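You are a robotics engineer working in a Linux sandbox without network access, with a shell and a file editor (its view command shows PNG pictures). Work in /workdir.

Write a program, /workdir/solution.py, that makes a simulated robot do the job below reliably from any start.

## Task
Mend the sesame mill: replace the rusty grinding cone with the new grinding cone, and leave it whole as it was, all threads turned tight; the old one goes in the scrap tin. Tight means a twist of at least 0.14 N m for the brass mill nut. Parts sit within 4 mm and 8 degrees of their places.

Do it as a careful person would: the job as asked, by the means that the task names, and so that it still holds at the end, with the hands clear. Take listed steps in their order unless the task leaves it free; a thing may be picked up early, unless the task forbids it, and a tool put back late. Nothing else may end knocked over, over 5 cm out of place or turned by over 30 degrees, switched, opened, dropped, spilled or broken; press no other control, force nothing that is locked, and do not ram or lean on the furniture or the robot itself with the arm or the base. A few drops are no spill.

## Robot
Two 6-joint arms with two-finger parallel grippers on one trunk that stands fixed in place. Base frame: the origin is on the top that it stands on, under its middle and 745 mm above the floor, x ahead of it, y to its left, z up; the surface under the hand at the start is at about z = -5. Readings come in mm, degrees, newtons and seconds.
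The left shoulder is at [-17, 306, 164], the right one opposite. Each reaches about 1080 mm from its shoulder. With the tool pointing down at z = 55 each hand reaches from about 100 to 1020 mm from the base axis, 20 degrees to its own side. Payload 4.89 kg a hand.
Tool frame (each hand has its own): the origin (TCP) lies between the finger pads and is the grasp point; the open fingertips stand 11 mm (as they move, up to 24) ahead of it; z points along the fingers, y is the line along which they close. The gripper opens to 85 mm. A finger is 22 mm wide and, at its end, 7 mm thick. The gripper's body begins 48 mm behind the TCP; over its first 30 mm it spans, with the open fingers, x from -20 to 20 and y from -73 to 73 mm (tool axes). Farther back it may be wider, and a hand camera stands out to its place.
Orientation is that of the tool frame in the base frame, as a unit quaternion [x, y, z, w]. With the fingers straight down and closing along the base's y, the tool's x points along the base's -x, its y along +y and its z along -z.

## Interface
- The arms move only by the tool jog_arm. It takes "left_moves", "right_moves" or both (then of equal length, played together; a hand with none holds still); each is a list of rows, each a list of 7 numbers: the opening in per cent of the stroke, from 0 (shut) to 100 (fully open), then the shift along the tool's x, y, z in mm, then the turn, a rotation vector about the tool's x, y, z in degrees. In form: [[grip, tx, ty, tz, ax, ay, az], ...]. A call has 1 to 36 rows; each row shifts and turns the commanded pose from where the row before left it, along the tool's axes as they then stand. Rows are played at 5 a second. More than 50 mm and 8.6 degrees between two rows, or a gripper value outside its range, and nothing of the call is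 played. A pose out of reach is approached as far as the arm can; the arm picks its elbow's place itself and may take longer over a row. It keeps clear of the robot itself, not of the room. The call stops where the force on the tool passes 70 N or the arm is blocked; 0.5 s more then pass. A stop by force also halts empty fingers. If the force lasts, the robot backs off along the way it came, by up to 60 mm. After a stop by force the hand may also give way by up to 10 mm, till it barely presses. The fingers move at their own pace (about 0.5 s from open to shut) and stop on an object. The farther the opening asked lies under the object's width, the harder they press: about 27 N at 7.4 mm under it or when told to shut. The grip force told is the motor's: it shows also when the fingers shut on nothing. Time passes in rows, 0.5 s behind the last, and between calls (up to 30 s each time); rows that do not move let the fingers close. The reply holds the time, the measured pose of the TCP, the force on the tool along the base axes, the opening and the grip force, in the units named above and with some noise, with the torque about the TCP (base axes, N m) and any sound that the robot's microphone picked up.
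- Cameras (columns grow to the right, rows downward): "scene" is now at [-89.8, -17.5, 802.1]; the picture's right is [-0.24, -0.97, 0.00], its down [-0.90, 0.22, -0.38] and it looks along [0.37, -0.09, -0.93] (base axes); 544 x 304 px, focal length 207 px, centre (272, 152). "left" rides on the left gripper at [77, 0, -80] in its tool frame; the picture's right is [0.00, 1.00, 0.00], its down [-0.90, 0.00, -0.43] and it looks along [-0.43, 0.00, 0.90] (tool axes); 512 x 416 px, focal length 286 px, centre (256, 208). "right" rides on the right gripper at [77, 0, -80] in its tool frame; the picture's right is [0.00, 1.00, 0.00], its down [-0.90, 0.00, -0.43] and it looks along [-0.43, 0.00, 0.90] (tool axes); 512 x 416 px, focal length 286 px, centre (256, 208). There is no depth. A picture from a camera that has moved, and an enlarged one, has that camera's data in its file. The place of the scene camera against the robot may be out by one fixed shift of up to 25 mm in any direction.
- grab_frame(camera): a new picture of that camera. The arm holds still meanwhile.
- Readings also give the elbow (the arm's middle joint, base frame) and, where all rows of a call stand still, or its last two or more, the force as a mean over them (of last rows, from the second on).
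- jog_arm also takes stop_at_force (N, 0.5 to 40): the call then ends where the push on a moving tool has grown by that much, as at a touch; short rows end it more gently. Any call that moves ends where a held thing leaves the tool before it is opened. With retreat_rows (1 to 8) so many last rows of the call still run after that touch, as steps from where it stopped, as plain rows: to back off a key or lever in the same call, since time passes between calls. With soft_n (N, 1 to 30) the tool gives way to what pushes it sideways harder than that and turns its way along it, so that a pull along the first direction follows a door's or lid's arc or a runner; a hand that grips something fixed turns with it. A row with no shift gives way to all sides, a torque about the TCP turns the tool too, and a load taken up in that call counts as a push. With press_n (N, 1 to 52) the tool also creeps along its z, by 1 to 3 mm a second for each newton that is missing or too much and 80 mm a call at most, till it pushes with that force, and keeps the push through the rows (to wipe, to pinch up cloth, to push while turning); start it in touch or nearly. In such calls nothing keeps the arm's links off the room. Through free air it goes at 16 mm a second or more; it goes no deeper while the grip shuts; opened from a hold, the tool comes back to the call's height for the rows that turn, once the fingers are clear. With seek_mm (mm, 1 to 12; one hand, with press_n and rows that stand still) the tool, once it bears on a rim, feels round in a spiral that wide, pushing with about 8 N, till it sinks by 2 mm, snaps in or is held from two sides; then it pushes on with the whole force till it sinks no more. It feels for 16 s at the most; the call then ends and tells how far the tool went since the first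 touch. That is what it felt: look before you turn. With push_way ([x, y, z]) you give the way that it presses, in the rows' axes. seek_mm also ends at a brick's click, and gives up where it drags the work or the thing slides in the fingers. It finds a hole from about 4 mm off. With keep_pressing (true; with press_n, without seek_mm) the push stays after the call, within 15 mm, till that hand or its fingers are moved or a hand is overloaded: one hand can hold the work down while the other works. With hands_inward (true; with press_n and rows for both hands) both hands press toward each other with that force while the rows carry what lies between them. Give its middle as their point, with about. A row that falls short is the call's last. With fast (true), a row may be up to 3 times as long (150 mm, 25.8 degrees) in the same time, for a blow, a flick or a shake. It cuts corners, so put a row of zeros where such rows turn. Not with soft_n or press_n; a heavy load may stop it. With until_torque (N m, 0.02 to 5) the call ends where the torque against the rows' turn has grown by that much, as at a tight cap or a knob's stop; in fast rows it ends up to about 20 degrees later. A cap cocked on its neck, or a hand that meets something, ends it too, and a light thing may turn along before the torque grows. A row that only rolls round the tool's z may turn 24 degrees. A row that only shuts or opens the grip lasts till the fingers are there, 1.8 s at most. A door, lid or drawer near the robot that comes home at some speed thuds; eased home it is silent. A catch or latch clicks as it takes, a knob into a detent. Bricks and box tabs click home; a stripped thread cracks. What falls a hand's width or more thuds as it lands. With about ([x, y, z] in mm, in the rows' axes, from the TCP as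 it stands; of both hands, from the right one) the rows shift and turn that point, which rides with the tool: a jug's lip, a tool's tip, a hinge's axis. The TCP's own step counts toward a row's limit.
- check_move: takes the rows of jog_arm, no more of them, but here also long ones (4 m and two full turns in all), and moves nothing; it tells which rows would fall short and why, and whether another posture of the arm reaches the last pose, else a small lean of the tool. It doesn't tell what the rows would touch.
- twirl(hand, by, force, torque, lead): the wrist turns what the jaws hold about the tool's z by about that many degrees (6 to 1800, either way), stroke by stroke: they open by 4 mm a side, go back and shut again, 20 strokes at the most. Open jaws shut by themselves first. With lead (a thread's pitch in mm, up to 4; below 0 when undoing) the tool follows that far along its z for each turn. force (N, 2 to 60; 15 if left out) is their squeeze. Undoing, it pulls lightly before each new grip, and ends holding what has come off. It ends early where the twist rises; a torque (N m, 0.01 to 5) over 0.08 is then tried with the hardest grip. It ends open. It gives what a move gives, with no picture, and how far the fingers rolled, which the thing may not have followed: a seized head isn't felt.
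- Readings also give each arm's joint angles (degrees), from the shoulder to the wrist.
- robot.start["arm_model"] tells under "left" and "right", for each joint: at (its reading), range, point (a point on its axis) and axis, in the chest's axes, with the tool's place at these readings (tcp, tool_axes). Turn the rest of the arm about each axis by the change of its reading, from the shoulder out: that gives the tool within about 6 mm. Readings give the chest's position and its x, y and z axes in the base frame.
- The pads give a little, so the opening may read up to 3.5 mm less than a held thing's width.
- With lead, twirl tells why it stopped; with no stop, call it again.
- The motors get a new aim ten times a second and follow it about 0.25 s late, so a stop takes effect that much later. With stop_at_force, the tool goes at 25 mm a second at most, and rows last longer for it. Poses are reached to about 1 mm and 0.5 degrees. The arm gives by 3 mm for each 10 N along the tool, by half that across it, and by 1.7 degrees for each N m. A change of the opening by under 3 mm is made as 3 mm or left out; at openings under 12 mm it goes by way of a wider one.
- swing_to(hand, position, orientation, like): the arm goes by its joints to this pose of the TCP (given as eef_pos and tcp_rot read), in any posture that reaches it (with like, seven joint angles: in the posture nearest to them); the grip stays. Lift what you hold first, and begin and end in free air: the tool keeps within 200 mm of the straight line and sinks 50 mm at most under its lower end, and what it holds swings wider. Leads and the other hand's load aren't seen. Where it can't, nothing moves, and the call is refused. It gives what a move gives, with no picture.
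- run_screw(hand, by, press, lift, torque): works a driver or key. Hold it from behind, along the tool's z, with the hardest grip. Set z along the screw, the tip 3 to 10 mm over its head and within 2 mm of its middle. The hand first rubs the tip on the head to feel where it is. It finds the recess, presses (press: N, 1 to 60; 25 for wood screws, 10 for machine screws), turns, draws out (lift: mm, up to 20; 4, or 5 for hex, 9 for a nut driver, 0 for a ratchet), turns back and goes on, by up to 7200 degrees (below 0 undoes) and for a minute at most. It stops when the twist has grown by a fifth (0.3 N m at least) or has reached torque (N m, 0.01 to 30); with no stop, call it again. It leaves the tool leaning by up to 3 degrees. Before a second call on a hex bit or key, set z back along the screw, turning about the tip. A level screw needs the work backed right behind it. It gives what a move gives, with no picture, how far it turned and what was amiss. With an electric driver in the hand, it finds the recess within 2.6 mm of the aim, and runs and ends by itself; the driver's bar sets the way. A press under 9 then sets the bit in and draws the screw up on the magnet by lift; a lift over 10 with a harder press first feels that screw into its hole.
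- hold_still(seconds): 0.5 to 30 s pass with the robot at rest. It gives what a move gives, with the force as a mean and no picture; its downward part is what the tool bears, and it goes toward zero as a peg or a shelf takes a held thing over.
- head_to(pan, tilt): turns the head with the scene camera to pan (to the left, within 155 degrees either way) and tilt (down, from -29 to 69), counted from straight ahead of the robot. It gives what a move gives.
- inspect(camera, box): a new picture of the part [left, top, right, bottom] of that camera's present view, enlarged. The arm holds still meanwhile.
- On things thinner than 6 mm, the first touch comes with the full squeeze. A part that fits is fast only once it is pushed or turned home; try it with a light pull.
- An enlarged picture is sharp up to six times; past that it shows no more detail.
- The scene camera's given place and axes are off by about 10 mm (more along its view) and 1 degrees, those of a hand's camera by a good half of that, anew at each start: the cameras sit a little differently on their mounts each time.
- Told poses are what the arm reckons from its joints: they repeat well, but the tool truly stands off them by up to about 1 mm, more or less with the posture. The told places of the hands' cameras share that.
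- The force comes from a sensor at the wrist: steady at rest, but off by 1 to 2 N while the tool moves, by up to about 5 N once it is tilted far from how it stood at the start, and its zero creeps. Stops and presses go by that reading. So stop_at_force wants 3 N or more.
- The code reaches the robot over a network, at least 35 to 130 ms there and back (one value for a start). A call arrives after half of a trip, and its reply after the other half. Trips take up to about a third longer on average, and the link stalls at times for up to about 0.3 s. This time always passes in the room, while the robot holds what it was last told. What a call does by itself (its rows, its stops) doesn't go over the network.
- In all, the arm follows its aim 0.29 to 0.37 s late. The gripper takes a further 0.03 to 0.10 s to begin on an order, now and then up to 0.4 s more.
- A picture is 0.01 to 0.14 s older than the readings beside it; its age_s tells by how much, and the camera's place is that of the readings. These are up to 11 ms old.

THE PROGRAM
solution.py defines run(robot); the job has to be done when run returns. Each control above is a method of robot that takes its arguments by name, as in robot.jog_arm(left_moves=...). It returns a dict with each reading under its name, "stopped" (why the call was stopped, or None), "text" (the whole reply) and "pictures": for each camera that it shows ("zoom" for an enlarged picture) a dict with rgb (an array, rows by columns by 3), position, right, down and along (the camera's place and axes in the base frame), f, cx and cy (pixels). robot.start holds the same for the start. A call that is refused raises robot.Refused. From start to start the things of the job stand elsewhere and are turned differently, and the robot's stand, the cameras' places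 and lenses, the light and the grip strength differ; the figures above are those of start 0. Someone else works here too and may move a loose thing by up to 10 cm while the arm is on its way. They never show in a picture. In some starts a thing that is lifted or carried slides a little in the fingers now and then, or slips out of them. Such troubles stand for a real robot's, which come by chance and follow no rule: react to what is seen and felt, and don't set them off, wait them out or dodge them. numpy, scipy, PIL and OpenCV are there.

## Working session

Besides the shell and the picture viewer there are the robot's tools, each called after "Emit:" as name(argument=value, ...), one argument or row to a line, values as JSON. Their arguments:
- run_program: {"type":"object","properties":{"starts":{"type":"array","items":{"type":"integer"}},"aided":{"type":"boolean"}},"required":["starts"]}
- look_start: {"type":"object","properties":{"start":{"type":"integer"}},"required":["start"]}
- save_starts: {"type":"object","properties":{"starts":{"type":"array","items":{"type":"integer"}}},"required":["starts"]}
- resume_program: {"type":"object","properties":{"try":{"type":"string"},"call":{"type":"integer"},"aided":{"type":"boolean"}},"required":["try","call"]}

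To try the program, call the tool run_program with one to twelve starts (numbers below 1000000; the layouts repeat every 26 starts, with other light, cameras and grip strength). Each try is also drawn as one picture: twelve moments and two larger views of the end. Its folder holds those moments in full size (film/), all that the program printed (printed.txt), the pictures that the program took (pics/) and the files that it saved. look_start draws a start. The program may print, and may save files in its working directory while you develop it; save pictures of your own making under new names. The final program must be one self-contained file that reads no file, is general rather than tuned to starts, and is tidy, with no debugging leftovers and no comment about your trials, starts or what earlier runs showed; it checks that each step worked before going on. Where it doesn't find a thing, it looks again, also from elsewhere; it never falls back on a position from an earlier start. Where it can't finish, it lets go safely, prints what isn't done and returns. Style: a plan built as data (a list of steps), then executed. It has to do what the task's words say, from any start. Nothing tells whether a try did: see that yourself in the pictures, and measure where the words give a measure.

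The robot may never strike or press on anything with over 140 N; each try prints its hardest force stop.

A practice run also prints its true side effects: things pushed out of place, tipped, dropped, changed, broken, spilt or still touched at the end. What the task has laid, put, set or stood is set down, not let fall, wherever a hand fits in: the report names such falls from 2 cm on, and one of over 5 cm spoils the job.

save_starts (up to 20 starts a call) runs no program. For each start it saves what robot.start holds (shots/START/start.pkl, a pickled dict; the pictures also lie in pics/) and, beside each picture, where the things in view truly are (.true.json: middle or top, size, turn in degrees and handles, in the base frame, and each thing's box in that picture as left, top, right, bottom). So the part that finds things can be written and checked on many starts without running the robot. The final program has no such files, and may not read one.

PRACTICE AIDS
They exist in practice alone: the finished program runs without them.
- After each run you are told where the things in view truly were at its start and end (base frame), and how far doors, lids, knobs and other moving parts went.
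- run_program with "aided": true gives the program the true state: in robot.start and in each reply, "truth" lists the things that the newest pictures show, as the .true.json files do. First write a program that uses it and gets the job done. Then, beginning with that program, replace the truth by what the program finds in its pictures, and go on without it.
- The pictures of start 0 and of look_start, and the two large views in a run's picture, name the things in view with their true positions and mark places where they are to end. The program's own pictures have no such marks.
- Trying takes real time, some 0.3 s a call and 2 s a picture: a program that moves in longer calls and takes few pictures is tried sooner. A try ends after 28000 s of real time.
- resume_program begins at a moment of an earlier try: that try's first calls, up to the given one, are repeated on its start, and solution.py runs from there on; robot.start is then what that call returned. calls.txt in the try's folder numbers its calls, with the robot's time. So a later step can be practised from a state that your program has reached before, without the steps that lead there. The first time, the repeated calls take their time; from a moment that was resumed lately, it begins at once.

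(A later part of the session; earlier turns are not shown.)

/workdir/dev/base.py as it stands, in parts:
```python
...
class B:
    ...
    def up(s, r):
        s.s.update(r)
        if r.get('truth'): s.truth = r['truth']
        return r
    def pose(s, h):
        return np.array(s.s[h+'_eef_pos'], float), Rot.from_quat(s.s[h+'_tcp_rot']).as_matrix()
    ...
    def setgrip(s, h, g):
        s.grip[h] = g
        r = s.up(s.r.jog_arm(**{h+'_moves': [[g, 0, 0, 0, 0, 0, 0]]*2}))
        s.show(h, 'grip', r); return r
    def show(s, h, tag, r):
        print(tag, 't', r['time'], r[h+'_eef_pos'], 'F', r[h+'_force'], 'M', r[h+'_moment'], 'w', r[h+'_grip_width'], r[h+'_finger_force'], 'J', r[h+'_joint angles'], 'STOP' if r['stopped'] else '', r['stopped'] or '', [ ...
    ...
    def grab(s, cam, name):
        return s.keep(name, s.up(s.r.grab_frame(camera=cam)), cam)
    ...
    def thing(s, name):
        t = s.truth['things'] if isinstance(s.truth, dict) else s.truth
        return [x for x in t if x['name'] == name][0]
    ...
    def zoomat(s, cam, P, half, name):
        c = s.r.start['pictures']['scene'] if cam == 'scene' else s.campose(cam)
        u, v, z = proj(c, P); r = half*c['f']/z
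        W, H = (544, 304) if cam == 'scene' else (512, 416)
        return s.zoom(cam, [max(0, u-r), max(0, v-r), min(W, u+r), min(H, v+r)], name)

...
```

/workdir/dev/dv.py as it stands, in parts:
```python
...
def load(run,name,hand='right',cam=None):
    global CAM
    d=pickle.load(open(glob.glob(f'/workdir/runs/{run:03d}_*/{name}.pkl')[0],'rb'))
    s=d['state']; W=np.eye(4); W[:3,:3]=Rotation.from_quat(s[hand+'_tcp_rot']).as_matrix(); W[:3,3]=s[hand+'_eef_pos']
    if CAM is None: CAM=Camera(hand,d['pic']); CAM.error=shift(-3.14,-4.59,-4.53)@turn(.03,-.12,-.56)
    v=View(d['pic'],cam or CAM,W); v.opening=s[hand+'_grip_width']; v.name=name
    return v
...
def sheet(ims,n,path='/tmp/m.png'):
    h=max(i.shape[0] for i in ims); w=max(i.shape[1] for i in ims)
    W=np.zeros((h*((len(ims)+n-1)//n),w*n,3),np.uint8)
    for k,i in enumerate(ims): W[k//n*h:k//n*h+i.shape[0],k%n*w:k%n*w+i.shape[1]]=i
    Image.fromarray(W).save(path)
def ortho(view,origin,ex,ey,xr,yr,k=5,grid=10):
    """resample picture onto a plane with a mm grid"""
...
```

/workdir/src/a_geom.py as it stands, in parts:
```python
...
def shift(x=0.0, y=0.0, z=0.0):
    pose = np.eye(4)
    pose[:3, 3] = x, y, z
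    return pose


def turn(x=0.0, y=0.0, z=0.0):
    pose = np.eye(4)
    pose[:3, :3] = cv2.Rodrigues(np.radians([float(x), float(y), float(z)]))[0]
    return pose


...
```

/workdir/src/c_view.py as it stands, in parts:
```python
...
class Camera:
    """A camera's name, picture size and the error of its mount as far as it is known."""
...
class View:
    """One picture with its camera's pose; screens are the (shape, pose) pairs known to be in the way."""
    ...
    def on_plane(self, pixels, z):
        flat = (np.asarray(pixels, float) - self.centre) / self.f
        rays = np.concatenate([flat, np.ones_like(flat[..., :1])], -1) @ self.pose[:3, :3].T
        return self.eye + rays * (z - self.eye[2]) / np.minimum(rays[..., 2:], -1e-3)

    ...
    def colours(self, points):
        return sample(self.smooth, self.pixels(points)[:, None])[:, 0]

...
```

Emit:
run_program(
  starts=[0,1,3,5,7,12,14,15,16,17,22,121],
  aided=true,
)

```text
start 0: the program ran to its end; ended at 2 s after 6 calls; force stops 0; side effects: none; picture: runs/011_start0/film.png
truly, at the start (base frame, mm): sesame mill middle [238.0, -258.0, 95.0], turned 89.0 degrees; new grinding cone middle [17.0, -183.0, 45.0], turned -70.0 degrees; mill crank middle [240.0, -215.0, 183.0], turned 89.0 degrees; brass mill nut middle [238.0, -258.0, 187.0], turned 89.0 degrees; rusty grinding cone middle [238.0, -258.0, 129.0], turned 89.0 degrees; scrap tin top [290.0, 25.0, -1.0], turned 53.0 degrees
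truly, at the end (base frame, mm): sesame mill middle [238.0, -258.0, 95.0], turned 89.0 degrees; new grinding cone middle [17.0, -183.0, 45.0], turned -70.0 degrees; mill crank middle [240.0, -215.0, 183.0], turned 89.0 degrees; brass mill nut middle [238.0, -258.0, 187.0], turned 89.0 degrees; rusty grinding cone middle [238.0, -258.0, 129.0], turned 89.0 degrees; scrap tin top [290.0, 25.0, -1.0], turned 53.0 degrees

start 1: the program ran to its end; ended at 2 s after 6 calls; force stops 0; side effects: none; picture: runs/011_start1/film.png
truly, at the start (base frame, mm): sesame mill middle [243.0, 110.0, 97.0], turned -32.0 degrees; new grinding cone middle [273.0, -101.0, 47.0], turned 35.0 degrees; mill crank middle [280.0, 87.0, 185.0], turned -32.0 degrees; brass mill nut middle [243.0, 110.0, 189.0], turned -32.0 degrees; rusty grinding cone middle [244.0, 110.0, 130.0], turned -32.0 degrees; scrap tin top [25.0, -173.0, 1.0], turned -93.0 degrees; sesame mill leaflet middle [486.0, 325.0, 130.0], turned -93.0 degrees
truly, at the end (base frame, mm): sesame mill middle [243.0, 110.0, 97.0], turned -32.0 degrees; new grinding cone middle [273.0, -101.0, 47.0], turned 35.0 degrees; mill crank middle [280.0, 87.0, 185.0], turned -32.0 degrees; brass mill nut middle [243.0, 110.0, 189.0], turned -32.0 degrees; rusty grinding cone middle [244.0, 110.0, 130.0], turned -32.0 degrees; scrap tin top [25.0, -173.0, 1.0], turned -93.0 degrees; sesame mill leaflet middle [486.0, 325.0, 130.0], turned -93.0 degrees

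start 3: the program ran to its end; ended at 2 s after 6 calls; force stops 0; side effects: none; picture: runs/011_start3/film.png
truly, at the start (base frame, mm): sesame mill middle [180.0, -116.0, 96.0], turned 131.0 degrees; new grinding cone middle [158.0, 108.0, 47.0], turned -138.0 degrees; mill crank middle [152.0, -83.0, 185.0], turned 131.0 degrees; brass mill nut middle [180.0, -116.0, 189.0], turned 131.0 degrees; rusty grinding cone middle [180.0, -116.0, 130.0], turned 131.0 degrees; scrap tin top [234.0, 286.0, 1.0], turned 78.0 degrees
truly, at the end (base frame, mm): sesame mill middle [180.0, -116.0, 96.0], turned 131.0 degrees; new grinding cone middle [158.0, 108.0, 47.0], turned -138.0 degrees; mill crank middle [152.0, -83.0, 185.0], turned 131.0 degrees; brass mill nut middle [180.0, -116.0, 189.0], turned 131.0 degrees; rusty grinding cone middle [180.0, -116.0, 130.0], turned 131.0 degrees; scrap tin top [234.0, 286.0, 1.0], turned 78.0 degrees

start 5: the program ran to its end; ended at 2 s after 6 calls; force stops 0; side effects: none; picture: runs/011_start5/film.png
truly, at the start (base frame, mm): sesame mill middle [206.0, 41.0, 90.0], turned -72.0 degrees; new grinding cone middle [351.0, -100.0, 40.0], turned -176.0 degrees; mill crank middle [220.0, 0.0, 178.0], turned -72.0 degrees; brass mill nut middle [206.0, 41.0, 182.0], turned -72.0 degrees; rusty grinding cone middle [206.0, 41.0, 124.0], turned -72.0 degrees; scrap tin top [132.0, -185.0, -6.0], turned -102.0 degrees; sesame mill leaflet middle [450.0, 271.0, 123.0], turned -94.0 degrees; shed crock middle [557.0, -576.0, 66.0], turned -87.0 degrees
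truly, at the end (base frame, mm): sesame mill middle [206.0, 41.0, 90.0], turned -72.0 degrees; new grinding cone middle [351.0, -100.0, 40.0], turned -176.0 degrees; mill crank middle [220.0, 0.0, 178.0], turned -72.0 degrees; brass mill nut middle [206.0, 41.0, 182.0], turned -72.0 degrees; rusty grinding cone middle [206.0, 41.0, 124.0], turned -72.0 degrees; scrap tin top [132.0, -185.0, -6.0], turned -102.0 degrees; sesame mill leaflet middle [450.0, 271.0, 123.0], turned -94.0 degrees; shed crock middle [557.0, -576.0, 66.0], turned -87.0 degrees

start 7: the program ran to its end; ended at 2 s after 6 calls; force stops 0; side effects: none; picture: runs/011_start7/film.png
truly, at the start (base frame, mm): sesame mill middle [206.0, 224.0, 92.0], turned -145.0 degrees; new grinding cone middle [191.0, -120.0, 42.0], turned 10.0 degrees; mill crank middle [171.0, 198.0, 180.0], turned -145.0 degrees; brass mill nut middle [206.0, 224.0, 184.0], turned -145.0 degrees; rusty grinding cone middle [206.0, 224.0, 125.0], turned -145.0 degrees; scrap tin top [48.0, -158.0, -4.0], turned -64.0 degrees; sesame mill leaflet middle [444.0, 242.0, 125.0], turned -95.0 degrees
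truly, at the end (base frame, mm): sesame mill middle [206.0, 224.0, 92.0], turned -145.0 degrees; new grinding cone middle [191.0, -120.0, 42.0], turned 10.0 degrees; mill crank middle [171.0, 198.0, 180.0], turned -145.0 degrees; brass mill nut middle [206.0, 224.0, 184.0], turned -145.0 degrees; rusty grinding cone middle [206.0, 224.0, 125.0], turned -145.0 degrees; scrap tin top [48.0, -158.0, -4.0], turned -64.0 degrees; sesame mill leaflet middle [444.0, 242.0, 125.0], turned -95.0 degrees

start 12: the program ran to its end; ended at 2 s after 6 calls; force stops 0; side effects: none; picture: runs/011_start12/film.png
truly, at the start (base frame, mm): sesame mill middle [178.0, 148.0, 96.0], turned -64.0 degrees; new grinding cone middle [-2.0, -108.0, 47.0], turned -102.0 degrees; mill crank middle [197.0, 108.0, 185.0], turned -64.0 degrees; brass mill nut middle [178.0, 148.0, 189.0], turned -64.0 degrees; rusty grinding cone middle [178.0, 148.0, 130.0], turned -64.0 degrees; scrap tin top [301.0, -125.0, 1.0], turned -100.0 degrees; sesame mill leaflet middle [485.0, 365.0, 129.0], turned -111.0 degrees
truly, at the end (base frame, mm): sesame mill middle [178.0, 148.0, 96.0], turned -64.0 degrees; new grinding cone middle [-2.0, -108.0, 47.0], turned -102.0 degrees; mill crank middle [197.0, 108.0, 185.0], turned -64.0 degrees; brass mill nut middle [178.0, 148.0, 189.0], turned -64.0 degrees; rusty grinding cone middle [178.0, 148.0, 130.0], turned -64.0 degrees; scrap tin top [301.0, -125.0, 1.0], turned -100.0 degrees; sesame mill leaflet middle [485.0, 365.0, 129.0], turned -111.0 degrees

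start 14: the program ran to its end; ended at 2 s after 6 calls; force stops 0; side effects: none; picture: runs/011_start14/film.png
truly, at the start (base frame, mm): sesame mill middle [244.0, 197.0, 92.0], turned -142.0 degrees; new grinding cone middle [181.0, -67.0, 42.0], turned 144.0 degrees; mill crank middle [210.0, 170.0, 180.0], turned -142.0 degrees; brass mill nut middle [244.0, 197.0, 184.0], turned -142.0 degrees; rusty grinding cone middle [244.0, 197.0, 125.0], turned -142.0 degrees; scrap tin top [19.0, -154.0, -4.0], turned -80.0 degrees; sesame mill leaflet middle [500.0, 195.0, 125.0], turned -92.0 degrees
truly, at the end (base frame, mm): sesame mill middle [244.0, 197.0, 92.0], turned -142.0 degrees; new grinding cone middle [181.0, -67.0, 42.0], turned 144.0 degrees; mill crank middle [210.0, 170.0, 180.0], turned -142.0 degrees; brass mill nut middle [244.0, 197.0, 184.0], turned -142.0 degrees; rusty grinding cone middle [244.0, 197.0, 125.0], turned -142.0 degrees; scrap tin top [19.0, -154.0, -4.0], turned -80.0 degrees; sesame mill leaflet middle [500.0, 195.0, 125.0], turned -92.0 degrees

start 15: the program ran to its end; ended at 2 s after 6 calls; force stops 0; side effects: none; picture: runs/011_start15/film.png
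truly, at the start (base frame, mm): sesame mill middle [220.0, 219.0, 95.0], turned -74.0 degrees; new grinding cone middle [193.0, -51.0, 46.0], turned 108.0 degrees; mill crank middle [232.0, 177.0, 184.0], turned -74.0 degrees; brass mill nut middle [220.0, 219.0, 188.0], turned -74.0 degrees; rusty grinding cone middle [220.0, 219.0, 129.0], turned -74.0 degrees; scrap tin top [94.0, -205.0, 0.0], turned -73.0 degrees
truly, at the end (base frame, mm): sesame mill middle [220.0, 219.0, 95.0], turned -74.0 degrees; new grinding cone middle [193.0, -51.0, 46.0], turned 108.0 degrees; mill crank middle [232.0, 177.0, 184.0], turned -74.0 degrees; brass mill nut middle [220.0, 219.0, 188.0], turned -74.0 degrees; rusty grinding cone middle [220.0, 219.0, 129.0], turned -74.0 degrees; scrap tin top [94.0, -205.0, 0.0], turned -73.0 degrees

start 16: the program ran to its end; ended at 2 s after 6 calls; force stops 0; side effects: none; picture: runs/011_start16/film.png
truly, at the start (base frame, mm): sesame mill middle [169.0, -155.0, 98.0], turned 134.0 degrees; new grinding cone middle [189.0, 32.0, 49.0], turned 143.0 degrees; mill crank middle [139.0, -124.0, 186.0], turned 134.0 degrees; brass mill nut middle [169.0, -155.0, 191.0], turned 134.0 degrees; rusty grinding cone middle [169.0, -155.0, 132.0], turned 134.0 degrees; scrap tin top [309.0, 270.0, 3.0], turned 87.0 degrees
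truly, at the end (base frame, mm): sesame mill middle [169.0, -155.0, 98.0], turned 134.0 degrees; new grinding cone middle [189.0, 32.0, 49.0], turned 143.0 degrees; mill crank middle [139.0, -124.0, 186.0], turned 134.0 degrees; brass mill nut middle [169.0, -155.0, 191.0], turned 134.0 degrees; rusty grinding cone middle [169.0, -155.0, 132.0], turned 134.0 degrees; scrap tin top [309.0, 270.0, 3.0], turned 87.0 degrees

start 17: the program ran to its end; ended at 2 s after 6 calls; force stops 0; side effects: none; picture: runs/011_start17/film.png
truly, at the start (base frame, mm): sesame mill middle [243.0, 58.0, 92.0], turned -56.0 degrees; new grinding cone middle [99.0, -76.0, 12.0], turned 113.0 degrees; mill crank middle [262.0, 19.0, 181.0], turned -66.0 degrees; brass mill nut middle [243.0, 58.0, 185.0], turned -56.0 degrees; rusty grinding cone middle [244.0, 58.0, 126.0], turned -66.0 degrees; scrap tin top [152.0, -196.0, -3.0], turned -107.0 degrees; sesame mill leaflet middle [492.0, 246.0, 126.0], turned -81.0 degrees
truly, at the end (base frame, mm): sesame mill middle [243.0, 58.0, 92.0], turned -56.0 degrees; new grinding cone middle [99.0, -76.0, 12.0], turned 113.0 degrees; mill crank middle [262.0, 19.0, 181.0], turned -66.0 degrees; brass mill nut middle [243.0, 58.0, 185.0], turned -56.0 degrees; rusty grinding cone middle [244.0, 58.0, 126.0], turned -66.0 degrees; scrap tin top [152.0, -196.0, -3.0], turned -107.0 degrees; sesame mill leaflet middle [492.0, 246.0, 126.0], turned -81.0 degrees

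start 22: the program ran to its end; ended at 2 s after 6 calls; force stops 0; side effects: none; picture: runs/011_start22/film.png
truly, at the start (base frame, mm): sesame mill middle [146.0, 156.0, 93.0], turned -72.0 degrees; new grinding cone middle [100.0, -195.0, 43.0], turned -120.0 degrees; mill crank middle [159.0, 114.0, 181.0], turned -72.0 degrees; brass mill nut middle [146.0, 156.0, 185.0], turned -72.0 degrees; rusty grinding cone middle [146.0, 155.0, 126.0], turned -72.0 degrees; scrap tin top [180.0, -67.0, -3.0], turned -25.0 degrees; sesame mill leaflet middle [391.0, 354.0, 126.0], turned -98.0 degrees
truly, at the end (base frame, mm): sesame mill middle [146.0, 156.0, 93.0], turned -72.0 degrees; new grinding cone middle [100.0, -195.0, 43.0], turned -120.0 degrees; mill crank middle [159.0, 114.0, 181.0], turned -72.0 degrees; brass mill nut middle [146.0, 156.0, 185.0], turned -72.0 degrees; rusty grinding cone middle [146.0, 155.0, 126.0], turned -72.0 degrees; scrap tin top [180.0, -67.0, -3.0], turned -25.0 degrees; sesame mill leaflet middle [391.0, 354.0, 126.0], turned -98.0 degrees

start 121: the program ran to its end; ended at 2 s after 6 calls; force stops 0; side effects: none; picture: runs/011_start121/film.png
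truly, at the start (base frame, mm): sesame mill middle [270.0, 96.0, 98.0], turned -7.0 degrees; new grinding cone middle [165.0, -84.0, 30.0], turned -60.0 degrees; mill crank middle [312.0, 82.0, 186.0], turned -19.0 degrees; brass mill nut middle [270.0, 96.0, 190.0], turned -7.0 degrees; rusty grinding cone middle [271.0, 96.0, 131.0], turned -19.0 degrees; scrap tin top [150.0, -192.0, 2.0], turned -107.0 degrees; sesame mill leaflet middle [485.0, 252.0, 131.0], turned -88.0 degrees
truly, at the end (base frame, mm): sesame mill middle [270.0, 96.0, 98.0], turned -7.0 degrees; new grinding cone middle [165.0, -84.0, 30.0], turned -60.0 degrees; mill crank middle [312.0, 82.0, 186.0], turned -19.0 degrees; brass mill nut middle [270.0, 96.0, 190.0], turned -7.0 degrees; rusty grinding cone middle [271.0, 96.0, 131.0], turned -19.0 degrees; scrap tin top [150.0, -192.0, 2.0], turned -107.0 degrees; sesame mill leaflet middle [485.0, 252.0, 131.0], turned -88.0 degrees
```

```bash
cd /workdir; tail -1 runs/010*/calls.txt; cat > dev/e7.py <<'E'
def tr(b, *names):
    for n in names:
        try: t = b.thing(n); print('   ', n, t['centre'], t['yaw'], t['tilt'], t['foot_top_z'])
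        except Exception: print('   no', n)
def jog(b, h, rows, tag, **k):
    r = b.up(b.r.jog_arm(**{h+'_moves': rows}, **k)); b.show(h, tag, r); return r
def run(robot):
    b = B(robot); h = 'right'; b.grip[h] = 0
    G = 30
    def stroke(deg, g, lead=1.25, **k):
        n = int(np.ceil(abs(deg)/22)); return jog(b, h, [[g, 0, 0, deg/360*lead/n, 0, 0, deg/n]]*n, f'stroke {deg}', **k)
    def pull(g):
        jog(b, h, [[g, 0, 0, -1.5, 0, 0, 0]]+[[g, 0, 0, 0, 0, 0, 0]]*3, 'pull')
        jog(b, h, [[g, 0, 0, 1.5, 0, 0, 0]], 'back')
    def see(): b.grab(h, 'a'); tr(b, 'brass mill nut', 'sesame mill', 'mill crank')
    pull(0); see()
    try: stroke(160, 0, until_torque=.1)
    except robot.Refused as e:
        print('refused', e)
    see()
    pull(0)
    for k in range(4):
        b.setgrip(h, 48); stroke(-310, 48, 0); b.setgrip(h, G)
        try: stroke(310, G, lead=0 if k % 2 else 1.25, until_torque=.1, **(dict(press_n=2) if k % 2 else {}))
        except robot.Refused as e: print('refused', e); stroke(310, G, 0)
        see()
    for k in range(4):
        r = b.up(robot.twirl(hand=h, by=1080, force=20, lead=1.25, torque=0.25))
        b.show(h, 'twirl', r); see()
        if r['stopped']: break
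    b.zoomat(h, b.pose(h)[0]-[0, 0, 15], 30, 'tight')
    stroke(-b.s[h+'_joint angles'][6], 48, 0)
    b.setgrip(h, 0)
    for k in range(8):
        jog(b, h, [[0, 0, 0, 0, 0, 0, -1.5]]+[[0]*7]*3, 'undo')
    see()
    print(' '*3000)
E
cat dev/base.py dev/e7.py > solution.py
```

```text
172 433.8 s inspect
```

Emit:
resume_program(
  try="runs/010_start2",
  call=172,
  aided=true,
)

```text
start 2: the program ran to its end; ended at 569 s after 41 calls; force stops 0; side effects: mill crank is still touched; mill nut is still touched; picture: runs/012_start2/film.png
truly, at the start (base frame, mm): sesame mill middle [159.0, 80.0, 96.0], turned -110.0 degrees; new grinding cone middle [292.0, -113.0, 47.0], turned 59.0 degrees; mill crank middle [144.0, 39.0, 184.0], turned -110.0 degrees; brass mill nut middle [159.0, 80.0, 189.0], turned -110.0 degrees; rusty grinding cone middle [159.0, 80.0, 130.0], turned -110.0 degrees; scrap tin top [73.0, -162.0, 1.0], turned -119.0 degrees; sesame mill leaflet middle [480.0, 145.0, 129.0], turned -94.0 degrees; shed crock middle [554.0, -545.0, 73.0], turned -91.0 degrees
truly, at the end (base frame, mm): sesame mill middle [159.0, 80.0, 96.0], turned -111.0 degrees; new grinding cone middle [160.0, 80.0, 130.0], turned 69.0 degrees; mill crank middle [144.0, 40.0, 185.0], turned -111.0 degrees; brass mill nut middle [159.0, 80.0, 189.0], turned 42.0 degrees; rusty grinding cone middle [84.0, -161.0, 51.0], turned -60.0 degrees; scrap tin top [73.0, -162.0, 1.0], turned -119.0 degrees; scrap tin middle [73.0, -162.0, 12.0], turned -119.0 degrees; sesame mill leaflet middle [480.0, 145.0, 129.0], turned -94.0 degrees
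```

```bash
cd /workdir/runs/012* && sed 's/\["right joints allow[^"]*"//; s/ J \[[^]]*, \([-0-9.]*\)\]/ q6 \1/' printed.txt | cut -c1-400 | grep -v "^grip\|^back\|crank" 
```

```text
pull t 435.3 [159.6, 80.4, 215.2] F [-0.3, -0.2, -0.1] M [0.0, -0.04, 0.0] w 27.7 36.8 q6 -6.0   ] []
    brass mill nut [159.0, 80.0, 196.0] 47.0 0 [188.0, 204.0]
    sesame mill [159.0, 80.0, 96.0] -111.0 0 [-3.0, 195.0]
stroke 160 t 438.8 [159.5, 79.7, 212.7] F [-0.7, -3.4, 0.5] M [-0.1, -0.17, 0.04] w 27.7 36.4 q6 153.8   ] []
    brass mill nut [159.0, 80.0, 196.0] -113.0 0 [188.0, 204.0]
    sesame mill [159.0, 80.0, 96.0] -111.0 0 [-3.0, 195.0]
pull t 440.5 [159.5, 79.7, 212.7] F [-0.6, -2.8, -1.5] M [-0.1, -0.22, 0.04] w 27.7 37.2 q6 154.0   ] []
stroke -310 t 446.8 [159.3, 80.4, 212.6] F [-0.3, 0.1, 0.5] M [-0.02, -0.06, -0.01] w 40.9 0.0 q6 -156.2   ] []
stroke 310 t 453.2 [159.6, 80.0, 211.6] F [-0.9, -0.2, 3.3] M [-0.04, -0.07, 0.03] w 27.7 17.0 q6 154.1   ] []
    brass mill nut [159.0, 80.0, 195.0] -68.0 0 [187.0, 203.0]
    sesame mill [159.0, 80.0, 96.0] -111.0 0 [-3.0, 195.0]
stroke -310 t 458.4 [159.2, 80.1, 210.9] F [-0.8, 0.0, 0.3] M [0.0, -0.12, 0.0] w 41.2 0.2 q6 -156.1   ] []
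stroke 310 t 465.0 [159.4, 79.9, 209.9] F [-1.2, 0.0, 3.1] M [-0.07, -0.12, 0.03] w 27.7 16.9 q6 154.1   ] []
    brass mill nut [159.0, 80.0, 193.0] -23.0 0 [185.0, 201.0]
    sesame mill [159.0, 80.0, 96.0] -111.0 0 [-3.0, 195.0]
stroke -310 t 470.2 [159.4, 80.2, 209.0] F [-1.1, 0.2, 0.5] M [-0.02, -0.15, 0.0] w 41.2 0.1 q6 -156.0   ] []
stroke 310 t 476.2 [159.5, 79.6, 208.3] F [-1.2, 0.4, -0.4] M [-0.09, -0.15, 0.02] w 27.7 16.7 q6 153.9   ] []
    brass mill nut [159.0, 80.0, 192.0] 22.0 0 [184.0, 200.0]
    sesame mill [159.0, 80.0, 96.0] -111.0 0 [-3.0, 195.0]
stroke -310 t 481.4 [159.4, 79.7, 207.4] F [-0.6, 0.0, 0.8] M [-0.02, -0.08, 0.0] w 41.2 0.1 q6 -156.2   ] []
stroke 310 t 488.5 [159.4, 79.8, 206.8] F [-0.7, 0.9, 0.5] M [-0.12, -0.09, 0.03] w 27.7 16.8 q6 153.8   ] []
    brass mill nut [159.0, 80.0, 191.0] 67.0 0 [183.0, 199.0]
    sesame mill [159.0, 80.0, 96.0] -111.0 0 [-3.0, 195.0]
twirl t 554.6 [159.4, 80.1, 205.3] F [-0.7, 0.1, 0.2] M [-0.01, -0.09, 0.01] w 41.9 0.0 q6 11.6 STOP the twist at the wrist rose to the torque asked for ['fingers rolled: 742.0', 'strokes: 7', 'stopped: the twist at the wrist rose to the torque asked for'] []
    brass mill nut [159.0, 80.0, 189.0] 30.0 0 [181.0, 197.0]
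    sesame mill [159.0, 80.0, 96.0] -111.0 0 [-3.0, 195.0]
stroke -11.6 t 555.9 [159.4, 80.0, 205.3] F [-0.8, 0.7, 0.0] M [-0.1, -0.12, 0.01] w 41.9 0.0 q6 0.1   ] []
undo t 558.7 [159.4, 80.0, 205.4] F [-1.2, 0.6, 0.5] M [-0.09, -0.15, -0.24] w 29.0 36.7 q6 -0.9   ] []
undo t 560.2 [159.4, 80.0, 205.4] F [-0.7, 0.5, 0.5] M [-0.06, -0.1, -0.23] w 29.0 37.1 q6 -2.5   ] []
undo t 561.7 [159.4, 80.0, 205.5] F [-1.1, -0.3, 0.6] M [0.06, -0.13, -0.25] w 29.0 36.8 q6 -3.6   ] []
undo t 563.2 [159.4, 80.0, 205.5] F [-0.9, 0.6, 0.5] M [-0.07, -0.1, -0.25] w 29.0 37.0 q6 -5.2   ] []
undo t 564.7 [159.4, 80.0, 205.5] F [-1.4, 0.2, 0.2] M [-0.03, -0.18, -0.23] w 29.0 36.7 q6 -6.8   ] []
undo t 566.2 [159.4, 80.0, 205.5] F [-0.9, 0.5, 0.0] M [-0.05, -0.11, -0.2] w 29.0 36.6 q6 -8.5   ] []
undo t 567.7 [159.4, 80.0, 205.5] F [-0.8, -0.1, 0.4] M [0.03, -0.09, -0.19] w 29.0 37.1 q6 -9.7   ] []
undo t 569.2 [159.4, 80.0, 205.5] F [-0.8, 0.1, 0.3] M [0.0, -0.1, -0.17] w 29.0 37.1 q6 -11.5   ] []
    brass mill nut [159.0, 80.0, 189.0] 42.0 0 [181.0, 197.0]
    sesame mill [159.0, 80.0, 96.0] -111.0 0 [-3.0, 195.0]
                                                                                                                                                                                                                                                                                                                                                                                                                
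```

```bash
cd /workdir && cat > /tmp/t.py <<'E'
import sys, json; sys.path.insert(0,'/workdir/dev')
from dv import *
ims=[]
for s in (0,3,16,12,22,15):
    d=pickle.load(open(f'runs/011_start{s}/s.pkl','rb')); v=View(d['pic'],Camera('scene',d['pic']))
    ims.append(ortho(v,[0,0,-5],[0,-1,0],[1,0,0],(-650,650),(-400,650),.42,100))
sheet(ims,3)
import os
for s in sorted(int(x) for x in os.listdir('shots')):
    st=pickle.load(open(f'shots/{s}/start.pkl','rb')); p=st['pictures']['scene']; v=View(p,Camera('scene',p))
    T={t['name']:t for t in json.load(open(f'shots/{s}/pics/000_scene.true.json'))['things']}
    n=T['brass mill nut']; b=n['box']; e=v.on_plane([(b[0]+b[2])/2,(b[1]+b[3])/2],n['centre'][2])-n['centre']
    g=np.array([[x,y,-5] for x in range(-50,350,10) for y in range(-250,250,10)],float); c=v.colours(g); t=np.median(c[c.sum(1)>np.median(c.sum(1))*.8],0)
    m=T['sesame mill']; M=shift(*m['centre'][:2],-5)@turn(z=m['yaw'])
    if s<26 and s%2 and s!=15: continue
    print(s,e[:2].round(),t.round(),np.log(t[[0,1]]/t[[1,2]]).round(2),'tin',v.colours(np.array([T['scrap tin']['top']])+e)[0].round(),np.round(st['left_joint angles']).astype(int)[[0,1,3,4,5,6]],np.round(st['right_joint angles']).astype(int)[[0,1,3,4,5,6]])
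E
time python3 /tmp/t.py
```

```text
0 [ 0. 11.] [192. 190. 172.] [0.01 0.1 ] tin [ 66. 104. 154.] [34 29 50 79 90 34] [-12 -42  98  56  90 -12]
2 [11. 12.] [200. 209. 187.] [-0.05  0.12] tin [ 57. 102. 159.] [ 0 -8 83 75 90  0] [ 6  7 79 86 90  6]
4 [6. 5.] [187. 188. 168.] [-0.01  0.11] tin [ 48.  87. 143.] [ 6  3 82 85 90  6] [16 -6 82 76 90 16]
6 [-4.  5.] [188. 194. 169.] [-0.03  0.13] tin [ 46.  87. 136.] [ 4 -4 82 78 90  4] [22  0 80 80 90 22]
8 [ 7. -6.] [166. 166. 141.] [0.   0.16] tin [ 39.  74. 118.] [ -3 -12  94  82  90  -3] [24  2 81 83 90 24]
10 [-12.  16.] [176. 176. 148.] [0.   0.17] tin [ 48.  84. 125.] [-13 -11  92  81  90 -13] [31 -4 83 79 90 31]
12 [5. 1.] [193. 187. 154.] [0.03 0.19] tin [ 42.  80. 124.] [-21  -7  84  77  90 -21] [27 20 65 84 90 27]
14 [-16.   9.] [176. 171. 144.] [0.03 0.17] tin [ 59.  93. 139.] [-29 -23 107  84  90 -29] [41  8 76 84 90 41]
15 [-18. -11.] [189. 184. 163.] [0.03 0.12] tin [ 50.  83. 128.] [-10 -42  98  57  90 -10] [42  8 79 87 90 42]
16 [17. -5.] [201. 193. 164.] [0.04 0.16] tin [ 80. 117. 160.] [28  7 74 80 90 28] [-29 -14  90  75  90 -29]
18 [-15.  -6.] [186. 189. 169.] [-0.02  0.11] tin [ 52.  93. 149.] [ 4 -5 91 86 90  4] [ 2  1 89 90 90  2]
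20 [26. -7.] [191. 179. 147.] [0.06 0.2 ] tin [ 55.  88. 131.] [-12 -17  89  72  90 -12] [24 16 68 84 90 24]
22 [-9.  9.] [219. 206. 171.] [0.06 0.19] tin [ 63. 103. 148.] [-37 -13  98  85  90 -37] [40  8 70 77 90 40]
24 [18.  3.] [177. 174. 141.] [0.02 0.21] tin [34. 62. 95.] [29  8 72 80 90 29] [ -4 -11  85  74  90  -4]Traceback (most recent call last):
  File "/tmp/t.py", line 12, in <module>
    n=T['brass mill nut']; b=n['box']; e=v.on_plane([(b[0]+b[2])/2,(b[1]+b[3])/2],n['centre'][2])-n['centre']
      ~^^^^^^^^^^^^^^^^^^
KeyError: 'brass mill nut'

real	0m1.417s
user	0m1.425s
sys	0m0.113s
```

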